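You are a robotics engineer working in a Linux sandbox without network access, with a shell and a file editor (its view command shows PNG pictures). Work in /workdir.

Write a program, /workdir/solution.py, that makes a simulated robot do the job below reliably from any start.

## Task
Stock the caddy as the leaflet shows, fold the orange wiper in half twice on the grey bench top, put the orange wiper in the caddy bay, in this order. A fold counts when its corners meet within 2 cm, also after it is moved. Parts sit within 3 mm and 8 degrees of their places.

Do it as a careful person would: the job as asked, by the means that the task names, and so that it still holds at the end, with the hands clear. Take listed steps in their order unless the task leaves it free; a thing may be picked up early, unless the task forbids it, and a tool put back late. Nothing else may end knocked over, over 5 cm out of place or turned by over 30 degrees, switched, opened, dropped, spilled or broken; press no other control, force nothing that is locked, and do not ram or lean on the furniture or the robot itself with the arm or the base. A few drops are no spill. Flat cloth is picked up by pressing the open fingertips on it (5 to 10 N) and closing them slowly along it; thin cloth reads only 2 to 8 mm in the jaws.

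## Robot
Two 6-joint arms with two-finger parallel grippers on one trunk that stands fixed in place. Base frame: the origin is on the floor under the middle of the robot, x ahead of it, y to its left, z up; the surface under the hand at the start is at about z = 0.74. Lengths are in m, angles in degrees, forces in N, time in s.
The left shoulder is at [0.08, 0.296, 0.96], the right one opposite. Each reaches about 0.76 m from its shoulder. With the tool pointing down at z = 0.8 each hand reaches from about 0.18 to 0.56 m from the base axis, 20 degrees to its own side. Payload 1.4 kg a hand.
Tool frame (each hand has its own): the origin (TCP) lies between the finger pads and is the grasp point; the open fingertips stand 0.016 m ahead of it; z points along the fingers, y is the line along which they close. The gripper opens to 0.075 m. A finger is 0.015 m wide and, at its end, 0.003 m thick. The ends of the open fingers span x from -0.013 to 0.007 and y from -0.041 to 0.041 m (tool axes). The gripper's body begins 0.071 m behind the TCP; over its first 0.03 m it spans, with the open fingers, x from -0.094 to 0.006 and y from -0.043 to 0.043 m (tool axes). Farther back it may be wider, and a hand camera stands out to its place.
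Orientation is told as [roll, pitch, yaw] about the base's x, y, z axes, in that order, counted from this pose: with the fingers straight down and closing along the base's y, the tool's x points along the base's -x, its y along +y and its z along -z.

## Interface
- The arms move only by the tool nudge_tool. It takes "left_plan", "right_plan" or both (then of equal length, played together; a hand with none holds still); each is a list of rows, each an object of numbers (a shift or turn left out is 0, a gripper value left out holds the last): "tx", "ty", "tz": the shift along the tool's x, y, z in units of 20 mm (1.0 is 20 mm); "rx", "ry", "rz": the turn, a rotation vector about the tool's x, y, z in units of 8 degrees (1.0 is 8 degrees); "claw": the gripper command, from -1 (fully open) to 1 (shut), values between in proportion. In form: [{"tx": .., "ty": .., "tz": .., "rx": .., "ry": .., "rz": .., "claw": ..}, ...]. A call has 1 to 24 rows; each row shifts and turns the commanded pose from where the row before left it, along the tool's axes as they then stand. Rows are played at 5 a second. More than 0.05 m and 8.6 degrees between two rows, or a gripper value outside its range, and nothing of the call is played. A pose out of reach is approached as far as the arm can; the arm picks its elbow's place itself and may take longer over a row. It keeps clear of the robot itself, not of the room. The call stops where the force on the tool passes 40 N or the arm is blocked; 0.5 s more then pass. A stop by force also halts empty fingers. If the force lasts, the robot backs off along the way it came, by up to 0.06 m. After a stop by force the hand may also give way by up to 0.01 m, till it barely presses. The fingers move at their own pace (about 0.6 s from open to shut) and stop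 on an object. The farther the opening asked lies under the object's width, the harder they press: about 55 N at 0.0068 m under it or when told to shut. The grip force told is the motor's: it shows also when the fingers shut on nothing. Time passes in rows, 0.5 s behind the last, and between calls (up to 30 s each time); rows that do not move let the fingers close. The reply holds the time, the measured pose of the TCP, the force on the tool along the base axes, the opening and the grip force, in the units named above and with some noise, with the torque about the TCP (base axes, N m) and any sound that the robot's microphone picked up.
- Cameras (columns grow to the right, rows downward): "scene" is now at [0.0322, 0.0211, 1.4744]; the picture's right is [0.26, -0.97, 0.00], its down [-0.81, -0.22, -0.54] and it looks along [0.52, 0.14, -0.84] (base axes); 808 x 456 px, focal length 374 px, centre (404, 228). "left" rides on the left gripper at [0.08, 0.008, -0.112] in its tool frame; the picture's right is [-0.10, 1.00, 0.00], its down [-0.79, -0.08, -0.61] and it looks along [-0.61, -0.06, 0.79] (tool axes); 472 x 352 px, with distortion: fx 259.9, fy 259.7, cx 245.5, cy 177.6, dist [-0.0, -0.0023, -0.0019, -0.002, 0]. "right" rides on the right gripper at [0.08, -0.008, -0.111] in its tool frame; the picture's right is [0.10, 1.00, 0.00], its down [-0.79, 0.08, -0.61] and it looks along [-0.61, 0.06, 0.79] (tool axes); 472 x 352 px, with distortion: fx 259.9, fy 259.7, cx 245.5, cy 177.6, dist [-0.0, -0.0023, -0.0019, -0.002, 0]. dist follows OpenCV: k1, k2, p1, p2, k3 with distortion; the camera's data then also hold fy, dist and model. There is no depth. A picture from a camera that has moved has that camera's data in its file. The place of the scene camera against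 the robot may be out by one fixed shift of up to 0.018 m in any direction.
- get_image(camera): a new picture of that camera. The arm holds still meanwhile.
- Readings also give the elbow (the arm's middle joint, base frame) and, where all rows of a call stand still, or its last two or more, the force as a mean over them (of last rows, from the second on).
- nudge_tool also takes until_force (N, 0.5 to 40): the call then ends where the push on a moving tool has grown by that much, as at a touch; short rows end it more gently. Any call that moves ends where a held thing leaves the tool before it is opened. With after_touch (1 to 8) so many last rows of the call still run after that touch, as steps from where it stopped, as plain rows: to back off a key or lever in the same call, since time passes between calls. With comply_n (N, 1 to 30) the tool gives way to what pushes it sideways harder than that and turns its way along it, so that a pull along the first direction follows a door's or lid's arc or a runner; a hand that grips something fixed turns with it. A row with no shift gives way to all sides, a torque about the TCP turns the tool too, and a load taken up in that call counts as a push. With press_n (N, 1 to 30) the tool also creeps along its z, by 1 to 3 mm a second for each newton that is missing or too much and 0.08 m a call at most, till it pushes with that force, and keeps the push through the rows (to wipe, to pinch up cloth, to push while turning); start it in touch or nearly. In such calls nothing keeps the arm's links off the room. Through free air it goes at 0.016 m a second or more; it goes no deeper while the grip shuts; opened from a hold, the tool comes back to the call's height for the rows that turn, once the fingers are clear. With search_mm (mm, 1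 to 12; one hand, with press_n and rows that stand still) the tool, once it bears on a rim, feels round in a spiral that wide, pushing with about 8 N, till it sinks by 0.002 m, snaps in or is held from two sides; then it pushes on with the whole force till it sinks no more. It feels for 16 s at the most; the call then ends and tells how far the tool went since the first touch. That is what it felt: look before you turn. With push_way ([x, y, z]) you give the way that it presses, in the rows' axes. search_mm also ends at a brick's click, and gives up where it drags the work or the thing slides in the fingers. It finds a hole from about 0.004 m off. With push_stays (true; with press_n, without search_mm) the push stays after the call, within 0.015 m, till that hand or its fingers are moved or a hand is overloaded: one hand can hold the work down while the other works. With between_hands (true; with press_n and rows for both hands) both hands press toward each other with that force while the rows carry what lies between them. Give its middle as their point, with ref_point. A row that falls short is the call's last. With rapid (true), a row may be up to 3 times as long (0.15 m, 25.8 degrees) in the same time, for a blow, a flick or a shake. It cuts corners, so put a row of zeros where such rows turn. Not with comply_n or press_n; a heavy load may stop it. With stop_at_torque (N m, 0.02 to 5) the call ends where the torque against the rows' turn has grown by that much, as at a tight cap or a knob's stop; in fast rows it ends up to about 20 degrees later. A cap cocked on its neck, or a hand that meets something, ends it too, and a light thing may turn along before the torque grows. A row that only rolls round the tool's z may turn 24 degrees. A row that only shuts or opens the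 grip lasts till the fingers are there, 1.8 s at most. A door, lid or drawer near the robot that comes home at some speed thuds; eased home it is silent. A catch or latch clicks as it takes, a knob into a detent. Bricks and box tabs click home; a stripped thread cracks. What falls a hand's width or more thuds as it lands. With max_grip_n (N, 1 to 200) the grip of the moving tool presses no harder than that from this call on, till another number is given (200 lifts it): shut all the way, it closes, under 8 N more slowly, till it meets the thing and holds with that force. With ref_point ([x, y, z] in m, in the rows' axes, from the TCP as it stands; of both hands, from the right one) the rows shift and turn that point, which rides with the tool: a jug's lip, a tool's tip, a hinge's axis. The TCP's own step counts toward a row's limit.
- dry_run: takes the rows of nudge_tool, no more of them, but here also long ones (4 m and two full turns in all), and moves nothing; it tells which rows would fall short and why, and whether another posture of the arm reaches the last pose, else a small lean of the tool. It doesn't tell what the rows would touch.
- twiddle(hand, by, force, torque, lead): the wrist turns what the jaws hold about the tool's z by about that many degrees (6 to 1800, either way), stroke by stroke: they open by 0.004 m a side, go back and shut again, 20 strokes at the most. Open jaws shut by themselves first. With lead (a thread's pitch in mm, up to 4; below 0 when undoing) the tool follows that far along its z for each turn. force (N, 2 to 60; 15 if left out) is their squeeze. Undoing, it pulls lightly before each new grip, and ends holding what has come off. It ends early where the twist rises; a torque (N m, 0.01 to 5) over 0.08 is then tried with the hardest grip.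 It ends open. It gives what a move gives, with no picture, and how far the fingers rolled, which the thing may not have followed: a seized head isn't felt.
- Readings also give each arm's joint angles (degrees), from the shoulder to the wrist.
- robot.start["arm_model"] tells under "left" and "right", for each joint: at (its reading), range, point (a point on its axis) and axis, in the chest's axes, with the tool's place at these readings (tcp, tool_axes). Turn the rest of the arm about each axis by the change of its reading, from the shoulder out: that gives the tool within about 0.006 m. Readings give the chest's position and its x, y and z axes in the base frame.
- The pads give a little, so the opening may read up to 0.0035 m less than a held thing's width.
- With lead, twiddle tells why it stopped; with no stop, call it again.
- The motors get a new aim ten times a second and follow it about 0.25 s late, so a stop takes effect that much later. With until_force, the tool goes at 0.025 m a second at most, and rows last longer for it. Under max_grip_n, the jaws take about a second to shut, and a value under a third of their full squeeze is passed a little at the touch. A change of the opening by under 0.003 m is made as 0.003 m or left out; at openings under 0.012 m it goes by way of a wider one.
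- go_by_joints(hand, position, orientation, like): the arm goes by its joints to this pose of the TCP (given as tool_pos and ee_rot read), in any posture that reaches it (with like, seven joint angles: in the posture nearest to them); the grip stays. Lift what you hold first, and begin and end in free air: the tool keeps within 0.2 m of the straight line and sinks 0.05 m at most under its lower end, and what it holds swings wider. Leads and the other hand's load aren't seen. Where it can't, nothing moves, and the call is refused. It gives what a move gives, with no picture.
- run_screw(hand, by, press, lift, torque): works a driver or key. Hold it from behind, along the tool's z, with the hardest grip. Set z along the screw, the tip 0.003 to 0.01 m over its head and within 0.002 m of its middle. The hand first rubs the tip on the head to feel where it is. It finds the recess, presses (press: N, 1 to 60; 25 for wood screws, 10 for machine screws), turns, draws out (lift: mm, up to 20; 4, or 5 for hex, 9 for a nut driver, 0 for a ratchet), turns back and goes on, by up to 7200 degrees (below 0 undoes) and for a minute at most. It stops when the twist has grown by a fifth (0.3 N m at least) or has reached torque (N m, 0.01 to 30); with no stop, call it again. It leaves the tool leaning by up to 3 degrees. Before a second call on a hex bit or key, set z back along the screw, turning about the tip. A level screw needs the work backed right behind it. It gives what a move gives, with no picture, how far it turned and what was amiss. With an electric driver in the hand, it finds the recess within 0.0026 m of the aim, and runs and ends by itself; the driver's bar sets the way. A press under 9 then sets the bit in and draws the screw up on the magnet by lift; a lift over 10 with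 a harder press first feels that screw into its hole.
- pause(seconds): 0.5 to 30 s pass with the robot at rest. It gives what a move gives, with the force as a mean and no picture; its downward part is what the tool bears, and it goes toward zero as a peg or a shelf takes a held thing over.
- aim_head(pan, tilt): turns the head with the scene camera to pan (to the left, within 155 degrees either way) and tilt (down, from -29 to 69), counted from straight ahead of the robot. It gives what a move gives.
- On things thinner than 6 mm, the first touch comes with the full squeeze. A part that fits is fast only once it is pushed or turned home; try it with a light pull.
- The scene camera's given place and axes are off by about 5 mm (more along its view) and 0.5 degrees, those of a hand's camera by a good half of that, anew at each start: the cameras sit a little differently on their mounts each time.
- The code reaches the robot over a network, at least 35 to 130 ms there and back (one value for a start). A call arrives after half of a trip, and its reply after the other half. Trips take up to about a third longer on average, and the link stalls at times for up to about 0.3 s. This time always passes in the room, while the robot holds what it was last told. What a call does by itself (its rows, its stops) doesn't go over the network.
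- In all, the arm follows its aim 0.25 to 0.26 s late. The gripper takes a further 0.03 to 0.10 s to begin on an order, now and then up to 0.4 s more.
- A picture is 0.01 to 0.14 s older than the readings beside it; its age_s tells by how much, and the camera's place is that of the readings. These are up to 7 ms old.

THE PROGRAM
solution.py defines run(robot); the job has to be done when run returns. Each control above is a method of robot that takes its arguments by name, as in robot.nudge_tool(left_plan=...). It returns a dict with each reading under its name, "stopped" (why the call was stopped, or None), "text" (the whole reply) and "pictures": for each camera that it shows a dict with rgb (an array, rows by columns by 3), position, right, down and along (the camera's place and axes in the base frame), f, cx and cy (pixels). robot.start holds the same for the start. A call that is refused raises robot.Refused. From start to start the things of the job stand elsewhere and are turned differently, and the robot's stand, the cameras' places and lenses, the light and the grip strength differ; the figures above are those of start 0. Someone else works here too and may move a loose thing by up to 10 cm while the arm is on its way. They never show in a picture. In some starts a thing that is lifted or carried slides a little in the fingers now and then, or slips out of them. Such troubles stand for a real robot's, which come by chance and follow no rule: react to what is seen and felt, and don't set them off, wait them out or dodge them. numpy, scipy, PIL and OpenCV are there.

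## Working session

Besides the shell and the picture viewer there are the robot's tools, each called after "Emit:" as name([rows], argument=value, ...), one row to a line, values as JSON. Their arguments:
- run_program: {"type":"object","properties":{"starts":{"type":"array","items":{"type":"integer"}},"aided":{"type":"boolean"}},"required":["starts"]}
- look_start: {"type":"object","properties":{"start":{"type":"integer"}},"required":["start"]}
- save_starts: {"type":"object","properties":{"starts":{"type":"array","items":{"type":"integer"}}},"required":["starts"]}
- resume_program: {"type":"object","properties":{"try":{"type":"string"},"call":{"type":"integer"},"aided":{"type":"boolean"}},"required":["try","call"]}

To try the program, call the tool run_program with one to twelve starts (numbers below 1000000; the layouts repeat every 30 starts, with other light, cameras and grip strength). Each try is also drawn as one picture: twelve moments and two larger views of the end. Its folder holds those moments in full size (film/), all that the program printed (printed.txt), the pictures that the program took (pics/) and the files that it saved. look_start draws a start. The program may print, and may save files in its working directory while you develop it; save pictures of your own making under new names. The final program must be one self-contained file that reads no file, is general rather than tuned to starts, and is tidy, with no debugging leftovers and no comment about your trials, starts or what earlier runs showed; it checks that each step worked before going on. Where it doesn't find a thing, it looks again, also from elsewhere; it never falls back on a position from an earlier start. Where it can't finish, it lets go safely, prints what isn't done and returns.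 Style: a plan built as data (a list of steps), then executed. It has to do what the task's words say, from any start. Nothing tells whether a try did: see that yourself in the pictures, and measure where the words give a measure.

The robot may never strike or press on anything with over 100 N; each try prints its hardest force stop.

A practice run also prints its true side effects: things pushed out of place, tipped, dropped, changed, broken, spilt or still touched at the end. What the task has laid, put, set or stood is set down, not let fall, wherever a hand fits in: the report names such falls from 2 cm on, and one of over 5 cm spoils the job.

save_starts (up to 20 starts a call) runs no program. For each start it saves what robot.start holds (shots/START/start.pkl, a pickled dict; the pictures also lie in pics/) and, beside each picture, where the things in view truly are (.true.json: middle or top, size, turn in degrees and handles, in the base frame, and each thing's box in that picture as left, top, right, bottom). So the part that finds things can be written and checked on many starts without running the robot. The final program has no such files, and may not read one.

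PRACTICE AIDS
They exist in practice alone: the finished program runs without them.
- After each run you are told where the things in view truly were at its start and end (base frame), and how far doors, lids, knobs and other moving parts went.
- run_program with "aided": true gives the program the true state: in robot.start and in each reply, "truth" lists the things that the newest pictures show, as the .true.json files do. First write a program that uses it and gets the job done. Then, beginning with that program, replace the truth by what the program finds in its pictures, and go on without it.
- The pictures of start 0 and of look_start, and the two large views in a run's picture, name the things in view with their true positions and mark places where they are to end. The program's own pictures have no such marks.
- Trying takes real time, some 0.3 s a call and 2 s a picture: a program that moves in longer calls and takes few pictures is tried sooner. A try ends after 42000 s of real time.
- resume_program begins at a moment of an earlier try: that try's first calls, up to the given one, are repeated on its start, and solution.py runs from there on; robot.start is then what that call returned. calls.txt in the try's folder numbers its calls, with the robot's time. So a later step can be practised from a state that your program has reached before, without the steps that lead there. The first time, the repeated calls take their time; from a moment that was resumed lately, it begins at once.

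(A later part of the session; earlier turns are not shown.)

```bash
cd /workdir/dev; cat src/60_wiper.py src/62_handling.py src/64_spreading.py
```

```text
# ---------------------------------------------------------------- seeing the wiper

WIPER_SIDE = 0.292
WIPER_Z = BENCH_Z + 0.002
WIPER_CHART = Chart((0.10, -0.85), (0.90, 0.40), 0.001)


def wiper_cover(view):
    """For each pixel the share that the wiper takes up."""
    red, green, blue = np.moveaxis(view.smooth + 5, -1, 0)
    orange = (red > 2.0 * blue) & (red > 1.45 * green) & (green > 1.15 * blue)
    core = ndimage.binary_opening(orange, np.ones((4, 4)))
    if core.sum() < 250:
        raise Trouble("the wiper is not seen")
    warm = view.rgb[..., 0] - view.rgb[..., 2]
    usual = blurred(warm * core, 4) / np.maximum(blurred(core, 4), 1e-6)
    usual = np.where(ndimage.binary_dilation(core, iterations=12), usual, np.inf)
    return np.where(core, 1, np.clip(warm / np.maximum(usual, 0.5 * np.median(warm[core])), 0, 1)).astype(np.float32)


@dataclass
class Corner:
    """Where two straight stretches of an outline meet: their directions from there, their lengths."""

    point: np.ndarray
    ways: np.ndarray
    lengths: np.ndarray
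    blunt: float
    index: int

    @property
    def angle(self):
        return np.degrees(np.arccos(self.ways[0] @ self.ways[1]))


def line_through(points):
    """The middle and direction of the line that fits points, and their greatest distance from it."""
    offsets = points - points.mean(0)
    way = np.linalg.svd(offsets, full_matrices=False)[2][0]
    return points.mean(0), way * np.sign(way @ offsets[-1]), np.abs(np.cross(offsets, way)[:, 2]).max()


def crossing(a, a_way, b, b_way):
    return a + a_way * np.cross(b - a, b_way)[2] / np.cross(a_way, b_way)[2]


class Outline:
    """The wiper's outline as if it all lay at one height, counter-clockwise from above.

    With near, it is the outline of the piece that shows most around that point.
    """

    def __init__(self, view, near=None, z=WIPER_Z):
        pixels = view.project(WIPER_CHART.points(z))
        self.seen = view.inside(pixels, 0)
        if view.tool is not None:
            self.seen &= ~cover(view, view.pose, (view.tool, view.opening), grow=3)(pixels)
        mask = (view.sample(pixels, blurred(wiper_cover(view), 0.5)) > 0.5) & self.seen
        around = True if near is None else np.linalg.norm(WIPER_CHART.points(near[2]) - near, axis=-1) < 0.07
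        self.mask = ndimage.binary_fill_holes(largest_patch(mask, around))
        if self.mask.sum() < 1000:
            raise Trouble("the wiper is not on the bench")
        border = cv2.findContours(self.mask.astype(np.uint8), cv2.RETR_EXTERNAL, cv2.CHAIN_APPROX_NONE)[0][0]
        places = ndimage.gaussian_filter1d(WIPER_CHART.place(border[:, 0, ::-1]), 1.5, axis=0, mode="wrap")
        run = np.cumsum(np.linalg.norm(places - np.roll(places, 1, 0), axis=1))
        even = np.arange(0, run[-1], 0.001)
        self.points = np.c_[np.stack([np.interp(even, run, each) for each in places.T], 1), np.full(len(even), z)]
        self.sure = WIPER_CHART.read(ndimage.minimum_filter(self.seen, 7), self.points) > 0.5
        self.sure &= ~view.hidden(self.points)
        self.area = self.mask.sum() * WIPER_CHART.cell**2
        self.middle = at_height(WIPER_CHART.place(np.argwhere(self.mask).mean(0)), z)

    def farthest(self, heading):
        return self.points[(self.points @ level(heading)).argmax()]

    @cached_property
    def depth(self):
        return ndimage.distance_transform_edt(self.mask) * WIPER_CHART.cell

    @cached_property
    def corners(self):
        before, after = (unit(np.roll(self.points, shift, 0) - self.points) for shift in (20, -20))
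        bend = np.degrees(np.arctan2(np.cross(-before, after)[:, 2], -(before * after).sum(1)))
        corners = []
        for index in np.flatnonzero((bend == ndimage.maximum_filter1d(bend, 41, mode="wrap")) & (bend > 45)):
            sides = [(index + way * np.arange(8, 320)) % len(bend) for way in (1, -1)]
            if not all(self.sure[side[5:22]].all() for side in sides):
                continue
            lengths = [max(n for n in range(20, 313, 4) if n == 20 or line_through(self.points[side[:n]])[2] < 0.004)
                       for side in sides]
            (a, a_way, _), (b, b_way, _) = (line_through(self.points[side[:min(n, 50)]]) for side, n in zip(sides, lengths))
            point = crossing(a, a_way, b, b_way)
            corners.append(Corner(point, np.array([a_way, b_way]), (np.array(lengths) + 8) / 1000,
                                  np.linalg.norm(self.points - point, axis=1).min(), index))
        return corners

    @cached_property
    def frame(self):
        """The corners of the four straight lines that fit best, counter-clockwise."""
        corners = np.c_[cv2.boxPoints(cv2.minAreaRect(self.points[:, :2].astype(np.float32))), [self.middle[2]] * 4]
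        corners = corners[np.argsort(heading_of(corners - self.middle))]
        for reach in (0.04, 0.015, 0.008):
            lines = []
            for start, side in zip(corners, np.roll(corners, -1, 0) - corners):
                share = (self.points - start) @ side / (side @ side)
                near = (np.abs(share - 0.5) < 0.42) & (np.abs(np.cross(self.points - start, unit(side))[:, 2]) < reach)
                lines.append(line_through(self.points[near])[:2] if near.sum() > 20 else (start, unit(side)))
            corners = np.array([crossing(*lines[k - 1], *lines[k]) for k in range(4)])
        return corners

    def misfit(self, length, width):
        """By how much the outline departs from a rectangle of this size."""
        sides = np.roll(self.frame, -1, 0) - self.frame
        lengths = np.linalg.norm(sides, axis=1)
        outside = np.cross(self.points[:, None] - self.frame, unit(sides))[..., 2].max(1)
        skew = abs(unit(sides[0] - sides[2]) @ (sides[1] - sides[3])) / 2
        dbg('misfit', lengths, round(outside.max(), 4), round(outside.min(), 4), round(skew, 4))  #dbg
        return max(min(np.abs(lengths - np.roll([length, width] * 2, k)).max() for k in (0, 1)),
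                   outside.max(), -outside.min() / 2, skew / 2)


def corners_seen(views, near, inward, within):
    """The square corners that pictures show near a point, with the cloth on their inward side."""
    corners = []
    for view in views:
        with suppress(Trouble):
            found = [corner for corner in Outline(view, near).corners if np.linalg.norm(corner.point - near) < within
                     and abs(corner.angle - 90) < 30 and unit(corner.ways.sum(0)) @ unit(inward) > 0.8]
            dbg('seen', view.n, [(c.point[:2], round(c.angle), c.lengths, round(c.blunt, 3)) for c in found])  #dbg
            corners += found
    return corners


# ---------------------------------------------------------------- handling the wiper

PLEAT_OPENING = 0.040
PLY, EMPTY = 0.002, 0.0005


@dataclass
class Pinch:
    """A grip on flat cloth: the place between the open fingertips and the way from the first to the second.

    Fingertips that stand on the cloth draw its top ply into a pleat; on the bench astride a corner they
    gather all plies. The hand moves by drift while its fingers close. facing, if given,
    tells which way round the hand has to stand.
    """

    place: np.ndarray
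    way: np.ndarray
    opening: float = PLEAT_OPENING
    drift: np.ndarray = field(default_factory=lambda: np.zeros(3))
    facing: np.ndarray = None
    cost: float = 0.0

    def at(self, opening):
        return self.place + self.drift * max(1 - opening / self.opening, 0)

    def moved(self, motion):
        turn = motion[:3, :3]
        return replace(self, place=carry(motion, self.place), way=turn @ self.way, drift=turn @ self.drift,
                       facing=None if self.facing is None else turn @ self.facing)


@dataclass
class Hold:
    """A pinch and the hand's heading and lean for it."""

    pinch: Pinch
    heading: float
    lean: float
    cost: float = 0.0

    @property
    def axes(self):
        return tool_axes(self.heading, self.lean)

    def pose(self, opening=FULL_OPENING):
        return at_tip(self.pinch.at(opening), self.axes)

    def moved(self, motion):
        return replace(self, pinch=self.pinch.moved(motion), heading=self.heading + heading_of(motion[:3, 0]))


def taking(start, turn, end):
    """The level motion that takes one point to another and turns about it."""
    return pose_of(end) @ turn_about_z(turn) @ pose_of(-start)


def tips(rig, hands=SIDE):
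    return {hand: tip_of(rig.arms[hand].pose) for hand in hands}


def holds_for(room, hand, pinch):
    """The ways in which a hand can take a pinch, each with the arm's balls before and after closing."""
    radial = heading_of(pinch.place - arm_root(hand))
    holds = [Hold(replace(pinch, facing=level(heading)), heading, lean,
                  pinch.cost + (lean / 25) ** 2 + (wrapped(heading - radial) / 70) ** 4)
             for heading in wrapped(heading_of(pinch.way) + np.array([-90, 90])) for lean in range(-20, 56, 5)
             if pinch.facing is None or pinch.facing @ level(heading) > 0]
    poses = np.array([[hold.pose(), hold.pose(0), shifted(hold.pose(), 0.04 * UP)] for hold in holds])
    points, axes = poses[..., :3, 3], poses[..., :3, :3]
    fits = in_reach(hand, points, axes, spare=0.015, room=7).all(1)
    balls = [arm_balls(hand, points[:, k], axes[:, k], opening) for k, opening in enumerate((pinch.opening, 0, pinch.opening))]
    crowded = crowding(np.min([room.clearance(each) for each in balls], 0), 0.015)
    return [(replace(holds[k], cost=holds[k].cost + crowded[k]), [(middles[k], radii) for middles, radii in balls[:2]])
            for k in np.flatnonzero(fits & (crowded < 100))]


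def best_holds(room, pinches):
    """The cheapest holds, out of several pinches for each hand, that keep the arms apart; and their cost."""
    options = [[option for pinch in some for option in holds_for(room, hand, pinch)] for hand, some in pinches.items()]
    choices = [(sum(hold.cost for hold, _ in each), *zip(*each)) for each in product(*options)]
    best, least = None, 200
    for cost, holds, balls in sorted(choices, key=lambda choice: choice[0]):
        if cost < least and len(holds) == 2:
            cost += crowding(min(map(balls_apart, *balls)) - 0.012, 0.025)
        if cost < least:
            best, least = dict(zip(pinches, holds)), cost
    return best, least


def choose_holds(room, pinches):
    holds, cost = best_holds(room, pinches)
    if holds is None:
        raise Trouble("the hands cannot take the wiper where it lies")
    dbg('chosen', round(cost, 1), [(round(h.heading), h.lean, h.pinch.place[:2]) for h in holds.values()])  #dbg
    return holds


def holds_for_move(room, pinches, motions):
    """Holds for a pinch in each hand, standing so that the hands can also undo them after their motions."""
    ways_round = [{hand: replace(pinch, facing=sign * np.cross(pinch.way, UP)) for (hand, pinch), sign in zip(pinches.items(), signs)}
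                  for signs in product((1, -1), repeat=2)]
    costs = [(best_holds(room, {hand: [pinch] for hand, pinch in faced.items()})[1],
              best_holds(room, {hand: [pinch.moved(motions[hand])] for hand, pinch in faced.items()})[1]) for faced in ways_round]
    dbg('ways round', [[round(heading_of(p.facing)) for p in f.values()] for f in ways_round], np.round(costs, 1).tolist())  #dbg
    faced = ways_round[np.argmin(np.sum(costs, 1))]
    choose_holds(room, {hand: [pinch.moved(motions[hand])] for hand, pinch in faced.items()})
    return choose_holds(room, {hand: [pinch] for hand, pinch in faced.items()})


def hover_over(rig, room, holds, height):
    travel(rig, room, {hand: shifted(hold.pose(), height * UP) for hand, hold in holds.items()},
           jaws={hand: hold.pinch.opening for hand, hold in holds.items()})


def touch_down(rig, poses, weights):
    """Bring fingertips straight down until they press with their weights; returns how far off they are."""
    rig.settle({hand: shifted(pose, 0.009 * UP) for hand, pose in poses.items()}, within=0.002, step=0.02)
    rig.press({hand: [shifted(pose, z * UP) for z in (0.006, 0.003, 0.001, 0, 0)] for hand, pose in poses.items()},
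              {hand: [-share * weights[hand] * UP for share in (0, 0, 0, 0.5, 1)] for hand in poses})
    misses = {hand: tips(rig)[hand] - tip_of(pose) for hand, pose in poses.items()}
    dbg('touch', {hand: (np.round(1e3 * misses[hand], 1), rig.arms[hand].force) for hand in poses})  #dbg
    return {hand: np.clip(miss, (-0.01, -0.01, -0.004), (0.01, 0.01, 0.03)) for hand, miss in misses.items()}


def lift_off(rig, weights, height=0.025):
    """Take the weights off the fingertips before they rise, so that they do not skid."""
    rises = (0, 0, 0, 0.002, 0.005, 0.01, height)
    rig.press({hand: [shifted(rig.arms[hand].pose, rise * UP) for rise in rises] for hand in weights},
              {hand: [-share * weight * UP for share in (0.6, 0.3, 0, 0, 0, 0, 0)] for hand, weight in weights.items()})


def close_on(rig, holds, lift=0.025):
    """Press the fingertips on the cloth and close them along it; returns the holds as they came about."""
    weights = {hand: 7.0 if hold.pinch.place[2] > BENCH_Z + PLY / 2 else 4.5 for hand, hold in holds.items()}
    misses = touch_down(rig, {hand: hold.pose() for hand, hold in holds.items()}, weights)
    [rig.look(hand) for hand in holds]  #dbg
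    for _ in range(3):
        count = int(max(rig.arms[hand].opening for hand in holds) / 0.0035) + 1
        openings = {hand: line(rig.arms[hand].opening, 0, count) for hand in holds}
        ways = {hand: [shifted(hold.pose(each), misses[hand]) for each in openings[hand]]
                for hand, hold in holds.items()}
        forces = {hand: [weights[hand] * (min(0.55, 30 * each) * unit(hold.pinch.drift) - UP)
                         for each in openings[hand]] for hand, hold in holds.items()}
        if not rig.press(ways, forces, openings, rest=2):
            break
    [rig.look(hand) for hand in holds]; dbg('closed', [rig.arms[hand].opening for hand in holds]); W('closed')  #dbg
    rig.shift(dict.fromkeys(holds, lift * UP), step=lift / 1.9)
    if min(rig.arms[hand].opening for hand in holds) < EMPTY:
        raise Trouble("the fingers did not catch the wiper")
    return {hand: hold.moved(pose_of(at_height(misses[hand], 0))) for hand, hold in holds.items()}


def set_down(rig, holds, weight=1.0):
    """Set held cloth down and open the fingers the way that they closed, so that it springs flat."""
    weights = dict.fromkeys(holds, weight)
    touch_down(rig, {hand: hold.pose(0) for hand, hold in holds.items()}, weights)
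    [rig.look(hand) for hand in holds]; FE('placed')  #dbg
    openings = dict.fromkeys(holds, line(0.003, PLEAT_OPENING, 9))
    ways = {hand: [shifted(rig.arms[hand].pose, hold.pinch.at(each) - hold.pinch.at(0)) for each in openings[hand]]
            for hand, hold in holds.items()}
    rig.press(ways, {hand: [-weight * UP] * 9 for hand in holds}, openings, rest=2)
    [rig.look(hand) for hand in holds]; FE('opened')  #dbg
    lift_off(rig, weights, 0.04)


def lead_wiper(rig, room, tracks, ends, shares=None, step=0.025, **options):
    """Lead fingertips along equally long lists of points while the hands turn toward end axes."""
    wishes = {}
    for hand, track in tracks.items():
        start = rig.arms[hand].pose
        end = at_tip(track[-1], ends[hand])
        shares = line(0, 1, len(track)) if shares is None else shares
        wishes[hand] = [at_tip(point, turning(hand, start, end, share)) for point, share in zip(track, shares)]
    follow(rig, room, wishes, step=step, **options)
    if any(rig.arms[hand].opening < EMPTY for hand in tracks):
        raise Trouble("the wiper slipped out of the fingers")


def line(start, end, count):
    return np.linspace(start, end, count + 1)[1:]


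def carry_wiper(rig, room, tops, axes):
    """Lift the held cloth and bring the fingertips to their tops, turning it on the way."""
    starts = tips(rig, tops)
    first, last = (np.mean(list(each.values()), 0) for each in (starts, tops))
    shares = line(0, 1, 10)
    late, early = np.clip(1.6 * shares - 0.6, 0, 1), np.minimum(2 * shares, 1)
    across, up = (late, early) if last[2] > first[2] + 0.05 else (shares, shares**3)
    middles = first + (last - first) * np.c_[across, across, up]
    tracks = {}
    for hand in tops:
        out, goal = starts[hand] - first, tops[hand] - last
        turns = heading_of(out) + wrapped(heading_of(goal) - heading_of(out)) * across
        spans = line(np.linalg.norm(out[:2]), np.linalg.norm(goal[:2]), len(shares))
        tracks[hand] = middles + level(turns) * spans[:, None] + shares[:, None] * goal[2] * UP
    lead_wiper(rig, room, tracks, axes, across, step=0.03, rest=3)


def stretch(rig, longest):
    """Move the right hand away from the left until the cloth is taut; returns how far apart they are."""
    left, right = rig.arms["left"], rig.arms["right"]
    way = unit(np.subtract(*tips(rig).values()))
    for _ in range(12):
        span = np.linalg.norm(np.subtract(*tips(rig).values()))
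        dbg('span', round(span, 4), round((right.force - left.force) @ way, 1))  #dbg
        if (right.force - left.force) @ way > 3.5 or span > longest:
            break
        rig.shift({"right": -0.015 * way}, step=0.008, rest=2)
    return span


def park(rig, room, hands=SIDE):
    travel(rig, room, {hand: park_pose(hand) for hand in hands})


def let_go(rig, room):
    """Bring held cloth down to the bench, open the hands and take them out of the way."""
    holding = {hand: tip for hand, tip in tips(rig).items() if EMPTY < rig.arms[hand].opening < 0.012 and tip[2] > WIPER_Z + 0.035}
    with suppress(Trouble):
        if holding:
            lead_wiper(rig, room, {hand: line(tip, at_height(tip, WIPER_Z + 0.02), 4) for hand, tip in holding.items()},
                       {hand: rig.arms[hand].pose[:3, :3] for hand in holding})
    rig.shift(dict.fromkeys(SIDE, 0.003 * UP), jaws=dict.fromkeys(SIDE, PLEAT_OPENING), rest=2)
    park(rig, room)
# ---------------------------------------------------------------- spreading the wiper out

SIDE_GAP = 0.04


def working_corner(room):
    """Where the near left corner of the wiper is to lie: beside the caddy, in reach of both hands."""
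    return np.array([max(room.front + 0.025, 0.25), min(room.caddy[1, 3] - CADDY_HALF[1] - SIDE_GAP, 0), WIPER_Z])


def pleats_near(room, outline, corner):
    """For each direction the pleat nearest to a corner that has both fingertips on the cloth."""
    point = outline.points[corner.index]
    places = Chart(point - 0.1, point + 0.1, 0.002).points(WIPER_Z).reshape(-1, 3)
    places[:, 0] = np.maximum(places[:, 0], room.front + 0.03)
    pinches = []
    for way in level(heading_of(corner.ways.sum(0)) + np.arange(-75, 90, 30)):
        draw = way * PLEAT_OPENING / 2
        inside = np.minimum(*(WIPER_CHART.read(outline.depth, places + side * draw) for side in (-1, 1)))
        costs = np.linalg.norm(places - point, axis=1) + 5 * np.maximum(0.011 - inside, 0)
        pinches.append(Pinch(places[costs.argmin()], way, drift=draw, cost=costs.min() / 0.01))
    return pinches


def confirm_cloth(rig, holds):
    """Check from above that the cloth still lies under the fingertips."""
    for hand, hold in holds.items():
        depth = Outline(rig.look(hand), hold.pinch.place).depth
        if WIPER_CHART.read(depth, [hold.pinch.place])[0] <= 0:
            raise Trouble("the wiper is not where it was")


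def trail(ends, way, length):
    """Fingertip tracks along a way that lay hanging cloth of this length out behind their ends."""
    stations = [(length + 0.035, length + 0.015), (length - 0.01, length - 0.02)]
    stations += [(1.1 * up - 0.016, up) for up in line(length - 0.02, 0.015, 5)]
    return {hand: [end - back * way + up * UP for back, up in stations] for hand, end in ends.items()}


def lay_out(rig, room, holds, way, length):
    """Lay hanging cloth out by drawing it along a way until the hands can set it down in these holds."""
    tracks = trail({hand: hold.pinch.at(0) for hand, hold in holds.items()}, way, length)
    axes = {hand: hold.axes for hand, hold in holds.items()}
    carry_wiper(rig, room, {hand: track[0] for hand, track in tracks.items()}, axes)
    rig.look('scene'); W('hanging')  #dbg
    lead_wiper(rig, room, {hand: track[1:] for hand, track in tracks.items()}, axes)
    set_down(rig, holds)


def holds_onto(room, holds, ends, turn):
    """Holds that set cloth down at end points, turned as nearly by an angle as the hands can."""
    return choose_holds(room, {
        hand: [replace(hold.pinch.moved(taking(hold.pinch.at(0), turn + more, ends[hand])),
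                       cost=(more / 15) ** 2) for more in (0, -20, 20, -45, 45, -90, 90)] for hand, hold in holds.items()})


def pleat_corners(rig, room, holds):
    hover_over(rig, room, holds, 0.04)
    confirm_cloth(rig, holds)
    return close_on(rig, holds)


def drop_along(rig, room, ends, axes, way, length):
    """Draw hanging cloth out along a way and let go of it just over the bench."""
    tracks = trail(ends, way, length)
    carry_wiper(rig, room, {hand: track[0] for hand, track in tracks.items()}, axes)
    rig.look('scene'); W('hanging')  #dbg
    lead_wiper(rig, room, {hand: track[1:] for hand, track in tracks.items()}, axes)
    let_go(rig, room)


def tip_cost(room, corner):
    """How little a tip of the outline promises to be one of the cloth's own corners."""
    return (corner.blunt / 0.01 + min(abs(corner.angle - 90), abs(corner.angle - 45) + 15) / 20
            + 0.03 / corner.lengths.min() + 5 * (corner.point[0] < room.front))


def draw_out(rig, room, outline, chance):
    """Lift the cloth by one tip and lay it out lengthwise, which brings other corners to light."""
    corner = min(outline.corners, key=lambda each: tip_cost(room, each) + chance())
    pleat_corners(rig, room, choose_holds(room, {"right": pleats_near(room, outline, corner)}))
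    drop_along(rig, room, {"right": working_corner(room) + [0.1, -0.04, 0]}, {"right": tool_axes(20, 20)}, level(90), 0.36)


def pair_cost(room, outline, left, right):
    """How little two tips promise to be the ends of one hem, with the cloth beyond it."""
    span = right.point - left.point
    count = (right.index - left.index) % len(outline.points)
    rims = np.split(np.roll(outline.points, -left.index, 0) - left.point, [count])
    bulges = [np.abs(np.cross(rim, unit(span))[:, 2]).max() for rim in rims]
    length = np.linalg.norm(span)
    hem = min(bulges) / 0.015 + abs(length - WIPER_SIDE) / 0.02 + 2 * (bulges[0] > bulges[1])
    return min(hem, 8 + (0.4 - length) / 0.03) + tip_cost(room, left) + tip_cost(room, right)


def shake_out(rig, room, outline, chance):
    """Lift the cloth by two tips and lay it out; the corners that hung free then lie nearest."""
    pairs = sorted(permutations(outline.corners, 2), key=lambda pair: pair_cost(room, outline, *pair) + chance())
    for left, right in pairs:
        span = right.point - left.point
        turn = wrapped(-90 - heading_of(span))
        if np.linalg.norm(span) > 0.18 and abs(turn) < 110 and np.linalg.norm((left.point - arm_root("left"))[:2]) < 0.7:
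            dbg('pair', left.point[:2], right.point[:2], round(pair_cost(room, outline, left, right), 1), round(turn))  #dbg
            with suppress(Trouble):
                holds = choose_holds(room, {"left": pleats_near(room, outline, left), "right": pleats_near(room, outline, right)})
                break
    else:
        return draw_out(rig, room, outline, chance)
    holds = pleat_corners(rig, room, holds)
    span = np.linalg.norm(np.subtract(*tips(rig).values()))
    start = working_corner(room) + [0.015, -0.02, 0]
    if pair_cost(room, outline, left, right) < 2.5 and outline.area > 0.06:
        ends = {"left": start + [0.02, 0, 0], "right": start + [0.02, -span, 0]}
        lay_out(rig, room, holds_onto(room, holds, ends, turn), level(180), 0.255)
        return park(rig, room)
    top = start + 0.33 * UP
    axes = {hand: tool_axes(heading_of(top - arm_root(hand)) / 2, 30) for hand in SIDE}
    carry_wiper(rig, room, {"left": top, "right": top - (span - 0.005) * level(90)}, axes)
    span = stretch(rig, 0.37)
    drop_along(rig, room, {"left": start + [0.24, 0, 0], "right": start + [0.24, 0.004 - span, 0]}, axes, level(0), 0.27)
```

```bash
cd /workdir/dev; cat src/66_folding.py; cat c28.py; cat dbg.py
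```

```text
# ---------------------------------------------------------------- folding the wiper

HALF_SIDE = WIPER_SIDE / 2
FOLDED_WIDTH = 0.139
PLEAT_INSET = 0.028
# Gathering a corner: where the fingertips meet, along the hem and into the cloth, and how far outside it they begin.
GATHER, OUTSIDE = {"left": np.array([0.012, 0.032]), "right": np.array([0.019, 0.032])}, 0.009
# Where a gathered corner passes while folding: how far ahead of the corner to fold onto, and how high.
DRAWING = (0.11, 0.285), (0.07, 0.26), (0.03, 0.238), (-0.01, 0.215), (-0.05, 0.19), (-0.085, 0.17), (-0.12, 0.14), (-0.15, 0.115), (-0.175, 0.085)
TURNING = (-0.155, 0.108), (-0.13, 0.118), (-0.105, 0.105), (-0.075, 0.08), (-0.045, 0.05)
LANDING = (-0.02, 0.032), (0, 0.018)
STOWING = (-0.115, 0.175), (-0.12, 0.135), (-0.10, 0.11), (-0.07, 0.085), (-0.04, 0.055), (-0.015, 0.035), (0, 0.022)


@dataclass
class Hem:
    """An edge of the wiper: for each hand a corner, and there the ways along the edge and into the cloth."""

    corners: dict
    ways: dict

    @classmethod
    def straight(cls, corners, inward):
        along = unit(at_height(corners["right"] - corners["left"], 0))
        inward = unit(inward - along * (inward @ along))
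        return cls(corners, {hand: np.array([along * side, inward]) for hand, side in SIDE.items()})

    @property
    def middle(self):
        return np.mean(list(self.corners.values()), 0)

    @property
    def width(self):
        return np.linalg.norm(np.subtract(*self.corners.values()))

    @property
    def inward(self):
        return unit(sum(ways[1] for ways in self.ways.values()))

    def astride(self, hand, up=0.0):
        """The pinch that gathers all plies of a corner: each finger pushes one edge squarely in and pulls on neither."""
        meeting = at_height(self.corners[hand], BENCH_Z + up) + GATHER[hand] @ self.ways[hand]
        first, second = (GATHER[hand] + OUTSIDE)[:, None] * self.ways[hand]
        drift = (first + second) / 2
        return Pinch(meeting - drift, unit(first - second), np.linalg.norm(first - second), drift, drift)

    def pinches(self, up=0.0, turns=(0,)):
        """For each hand its pinch, turned toward the other hand by each of some angles."""
        pinches = {hand: self.astride(hand, up) for hand in SIDE}
        return {hand: [replace(pinch.moved(taking(pinch.at(0), -SIDE[hand] * turn, pinch.at(0))), cost=(turn / 15) ** 2)
                       for turn in turns] for hand, pinch in pinches.items()}

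    def track(self, stations):
        return {hand: [self.astride(hand, up).at(0) - ahead * self.inward for ahead, up in stations] for hand in SIDE}

    def seen_in(self, views, within, hands=SIDE):
        """The hem with those corners that pictures show, and the hands whose corners these are."""
        corners, ways, shown = dict(self.corners), dict(self.ways), []
        for hand, expected in ((hand, self.ways[hand]) for hand in hands):
            seen = corners_seen(views, corners[hand], expected.sum(0), within)
            if seen:
                turn = heading_of(sum(unit(corner.ways.sum(0)) for corner in seen)) - heading_of(expected.sum(0))
                corners[hand] = np.median([corner.point for corner in seen], 0)
                ways[hand] = carry(turn_about_z(turn), expected)
                shown.append(hand)
        dbg('hem', corners, shown)  #dbg
        return Hem(corners, ways), shown

    def matched_to(self, seen, shown):
        """The hem, straight and of the same width, moved onto the corners shown."""
        if not shown:
            raise Trouble("the corners to fold onto are not seen")
        along = unit(seen.corners["right"] - seen.corners["left"]) if shown[1:] else seen.ways[shown[0]][0] * SIDE[shown[0]]
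        half = along * self.width / 2
        middle = np.mean([seen.corners[hand] + SIDE[hand] * half for hand in shown], 0)
        return Hem.straight({hand: middle - side * half for hand, side in SIDE.items()}, self.inward)


def take_hem(rig, room, hem, thickness):
    """Gather both corners of a hem; the right one has to read at least this thick."""
    hover_over(rig, room, choose_holds(room, hem.pinches()), 0.04)
    seen, shown = hem.seen_in([rig.look(hand) for hand in SIDE], 0.018)
    if not shown:
        raise Trouble("the wiper is not where it was")
    holds = close_on(rig, choose_holds(room, Hem.straight(seen.corners, hem.inward).pinches()))
    if rig.arms["right"].opening < thickness:
        set_down(rig, holds)
        raise Trouble("the fingers did not catch all plies")
    return holds


def lay_lower_half(rig, room, goal, axes):
    """Draw the hanging cloth's free end onto the bench, and again while its plies land apart."""
    tracks = goal.track(DRAWING)
    for _ in range(4):
        carry_wiper(rig, room, {hand: track[0] for hand, track in tracks.items()}, axes)
        rig.take(rig.robot.pause(seconds=2))
        rig.look('scene'); W('hanging')  #dbg
        lead_wiper(rig, room, {hand: track[1:] for hand, track in tracks.items()}, axes)
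        seen, shown = goal.seen_in(rig.look_round(), 0.08)
        FE('top'); dbg('width', seen.width)  #dbg
        if len(shown) == 2 and abs(seen.width - FOLDED_WIDTH) < 0.009:
            break
    return goal.matched_to(seen, shown)


def fold_second(rig, room, outline):
    """Lift the doubled cloth by its near end, draw its lower half onto the bench and lay the held end on the free one."""
    goal = folding_end(room, False)
    axes = {hand: hold.axes for hand, hold in choose_holds(room, goal.pinches(0.006)).items()}
    take_hem(rig, room, hem_toward(outline, 165), 0.0028)
    goal = lay_lower_half(rig, room, goal, axes)
    lead_wiper(rig, room, goal.track(TURNING), axes)
    goal = goal.matched_to(*goal.seen_in(rig.look_round(), 0.04))
    holds = choose_holds(room, goal.pinches(3 * PLY, turns=(0, 15, 30)))
    lead_wiper(rig, room, goal.track(LANDING), {hand: hold.axes for hand, hold in holds.items()}, step=0.015)
    set_down(rig, holds)


def stow(rig, room, outline):
    """Lift the folded cloth by its open end and lay it in the bay, crease first."""
    ahead, across = room.caddy[:3, :2].T
    end = at_height(carry(room.caddy, BAY_MIDDLE), BAY_Z) - HALF_SIDE / 2 * ahead
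    goal = Hem.straight({hand: end + side * FOLDED_WIDTH / 2 * across for hand, side in SIDE.items()}, ahead)
    holds = choose_holds(room, goal.pinches(BAY_Z - BENCH_Z + PLY, turns=(0, 15, 30)))
    axes = {hand: hold.axes for hand, hold in holds.items()}
    take_hem(rig, room, hem_toward(outline, 165), 0.004)
    tracks = goal.track(STOWING)
    rig.shift(dict.fromkeys(SIDE, 0.04 * UP), step=0.02)
    carry_wiper(rig, room, {hand: at_height(tip, tracks[hand][0][2]) + 0.05 * ahead for hand, tip in tips(rig).items()},
                {hand: arm.pose[:3, :3] for hand, arm in rig.arms.items()})
    carry_wiper(rig, room, {hand: track[0] for hand, track in tracks.items()}, axes)
    rig.take(rig.robot.pause(seconds=2))
    rig.look_round(); FE('hanging')  #dbg
    lead_wiper(rig, room, {hand: track[1:] for hand, track in tracks.items()}, axes, step=0.015)
    set_down(rig, holds)


def folding_end(room, with_crease):
    """Where the near end of the folded wiper leaves the hands most room, also along its long crease if asked."""
    ends, costs = [], []
    for heading, back, aside in product((-10, -20, -30), (0, 0.02, 0.04), (0.02, 0.05, 0.085, 0.12)):
        across = HALF_SIDE * level(heading - 90)
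        corner = np.array([max(room.front + 0.03, 0.315) + back - across[0], working_corner(room)[1] - aside, WIPER_Z])
        ends.append(Hem.straight({"left": corner, "right": corner + across}, level(heading)))
        costs.append(best_holds(room, ends[-1].pinches())[1] + 50 * (back + aside))
        if with_crease:
            places = {hand: corner + (HALF_SIDE - side * (HALF_SIDE - PLEAT_INSET)) * level(heading) for hand, side in SIDE.items()}
            costs[-1] += best_holds(room, {hand: [Pinch(place, unit(across))] for hand, place in places.items()})[1]
    dbg('end', np.round(costs), ends[np.argmin(costs)].corners)  #dbg
    return ends[np.argmin(costs)]


def fold_first(rig, room, outline):
    """Lift the flat cloth by the middles of its side edges and lay it out doubled, its crease toward the caddy."""
    near, far = hem_toward(outline, 180), hem_toward(outline, 0)
    edges = {hand: np.array([near.corners[hand], far.corners[other(hand)]]) for hand in SIDE}
    crease = Hem.straight({hand: edge.mean(0) for hand, edge in edges.items()}, -near.inward)
    end = folding_end(room, True)
    across, ahead = end.ways["left"]
    motion = taking(crease.middle, heading_of(across) - heading_of(crease.inward), end.corners["left"] + HALF_SIDE * ahead + PLY * UP)
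    holds = holds_for_move(room, {hand: Pinch(crease.corners[hand] + PLEAT_INSET * along, inward)
                                  for hand, (along, inward) in crease.ways.items()}, dict.fromkeys(SIDE, motion))
    hover_over(rig, room, holds, 0.08)
    for hand, edge in edges.items():
        view = rig.look(hand)
        seen = [corners_seen([view], end, outline.middle - end, 0.02) for end in edge]
        if all(seen):
            off = (seen[0][0].point + seen[1][0].point) / 2 - edge.mean(0)
            dbg('off', hand, off)  #dbg
            holds[hand] = holds[hand].moved(pose_of(off))
    holds = close_on(rig, holds)
    pinches = {hand: hold.pinch.moved(pose_of(-across * PLEAT_OPENING / 2) @ motion) for hand, hold in holds.items()}
    lay_out(rig, room, choose_holds(room, {hand: [replace(pinch, drift=pinch.way * PLEAT_OPENING / 2)] for hand, pinch in pinches.items()}), -across, 0.135)


def hem_toward(outline, heading):
    """The side of a four-cornered outline that faces a heading, for hands that come from there."""
    return Hem.straight({hand: outline.frame[(outline.frame @ level(heading - 45 * side)).argmax()] for hand, side in SIDE.items()},
                        -level(heading))
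def run(robot):
    rig,caddy=dev_setup(robot); room=dev_room(caddy)
    rng=np.random.default_rng(0); 
    for n in range(7):
        o=survey(rig,f'cycle{n}')
        if o.area>0.075 and o.misfit(WIPER_SIDE,WIPER_SIDE)<0.01: break
        try: (shake_out if o.area>0.028 else draw_out)(rig,room,o,lambda: rng.uniform(0,0.3*n))
        except Trouble as e: dbg('TROUBLE',e); let_go(rig,room)
    else: return
    fold_first(rig,room,o); park(rig,room); o=survey(rig,'strip'); o.misfit(WIPER_SIDE,HALF_SIDE)
    fold_second(rig,room,o); o=survey(rig,'square'); o.misfit(HALF_SIDE,HALF_SIDE)
# ---- dev only
import pickle as _pk, time as _time, os as _os
np.set_printoptions(precision=4, suppress=True, linewidth=200)
class _D: n=0; t0=_time.time(); truth={}; calls=0; time=0; on=True; last=None; tag=''
def dbg(*a):
    if _D.on: print(f'[{_time.time()-_D.t0:.0f}s c{_D.calls} t{_D.time}]',*a,file=open('log.txt','a'))
    else: print(*a)
def dbg_move(rig,hand,reply,options):
    arm=rig.arms[hand]
    print(f'c{_D.calls} t{reply["time"]}',hand,'at',arm.point,'off',np.round((arm.read[:3,3]-pose_at(hand,arm.aim)[:3,3])*1e3,1),np.round(arm.angles-arm.aim,2),'F',arm.force,'open',arm.opening,options,reply['stopped'],
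          [l for l in reply['text'].split('\n') if not l.startswith(('left_','right_','time:','chest','head pan')) and 'joints allow' not in l],file=open('moves.txt','a'))
def dbg_view(rig,camera,view):
    d=dict(vars(view)); d['rgb']=np.clip(np.round(view.rgb),0,255).astype(np.uint8)
    view.n=_D.n
    _pk.dump(dict(view=d,cam=camera,truth=_D.truth,calls=_D.calls),open(f'v{_D.n:03d}_{camera}.pkl','wb')); _D.n+=1
def dbg_save(name,**k):
    if _D.on: _pk.dump(k,open(f's{_D.n:03d}_{name}.pkl','wb'))
def dbg_img(name,im):
    if _D.on: cv2.imwrite(f'i{_D.n:03d}_{name}.png',np.clip(im,0,255).astype(np.uint8)[...,::-1])
class Rec:
    def __init__(s,r):
        s._r=r; s.start=r.start; s.Refused=r.Refused; s._t(r.start)
    def _t(s,rep):
        _D.last=rep; _D.time=rep.get('time',_D.time)
        _D.truth={**_D.truth,**{t['name']:t for t in rep.get('truth') or []}}
    def __getattr__(s,n):
        def f(**k):
            rep=getattr(s._r,n)(**k); _D.calls+=1; s._t(rep); return rep
        return f
def load_view(f):
    d=_pk.load(open(f,'rb')); v=View.__new__(View); vars(v).update(d['view']); v.rgb=v.rgb.astype(np.float32); v.truth=d['truth']; v.cam=d['cam']; v.calls=d['calls']; return v
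def start_sig(robot):
    p=robot.start['pictures']; return tuple(np.round(np.r_[p['scene']['position'],robot.start['head pan, tilt']],3).tolist())
def dev_setup(robot,park=True):
    rig=Rig(robot); sig=start_sig(robot) if 'left' in robot.start.get('pictures',{}) else None
    if park:
        rig.swing({h:park_pose(h) for h in SIDE}); rig.take(robot.aim_head(pan=0,tilt=57))
    if sig in _CAL or (sig is None and _USE):
        c=_CAL[sig or _USE]
        for h,a in rig.arms.items(): a.errors,a.camera_error=map(np.array,c['arms'][h])
        rig.scene_error=np.array(c['scene']); caddy=np.array(c['caddy'])
    else:
        view=rig.look('scene'); seen=find_caddy(view)
        caddy=calibrate(rig,dev_room(seen))
        rig.scene_error=fit_scene_camera(view,caddy,seen)
    dbg_save('cal',sig=sig,caddy=caddy,arms={h:(a.errors,a.camera_error) for h,a in rig.arms.items()},scene=rig.scene_error)
    _D.caddy=caddy
    return rig,caddy
def mine(points): return np.array(points)
def W(tag=''):
    if 'orange wiper' not in _D.truth: return
    w=_D.truth['orange wiper']; c=mine(w['own_corners']); dbg('wiper',tag,np.round(c,3).tolist(),w['lies_open'],w['top_z'],'sides',np.round(np.linalg.norm(c-np.roll(c,1,0),axis=1),3)); return c
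def dev_room(caddy):
    cx,cy=caddy[:2,3]
    lx,ly=_D.truth['leaflet']['centre'][:2] if 'leaflet' in _D.truth else (cx+0.35,cy-0.08)
    return Room(caddy,cx-0.19,cy+0.385,pose_of([lx,ly,BENCH_Z])@turn_about_z(_D.truth['leaflet']['yaw']+90 if 'leaflet' in _D.truth else 0)@small_motion([-0.097,0,0,0,np.radians(LEAFLET_LEAN),0]),{**{k:Part(k,at_height(carry(caddy,k.socket),BAY_Z)) for k in KINDS},**{k.name:Part(k,at_height(_D.truth[k.name]['centre'],BENCH_Z)) for k in KINDS if k.name in _D.truth}})
def FE(tag):
    c=W(tag)
    if c is None: return
    d=lambda i,j:np.linalg.norm(c[i]-c[j]); dbg(tag,'fold1 err',np.round(min([d(0,1),d(2,3)],[d(0,3),d(1,2)],key=max),4),'all',round(max(d(i,j) for i in range(4) for j in range(i)),4))
def survey(rig,tag):
    o=Outline(rig.look('scene')); dbg('#',tag,round(o.area,4)); dbg('tips',[(np.round(c.point[:2],3).tolist(),round(c.angle),c.lengths.tolist(),round(float(c.blunt),3)) for c in o.corners]); FE('# '+tag); return o
```

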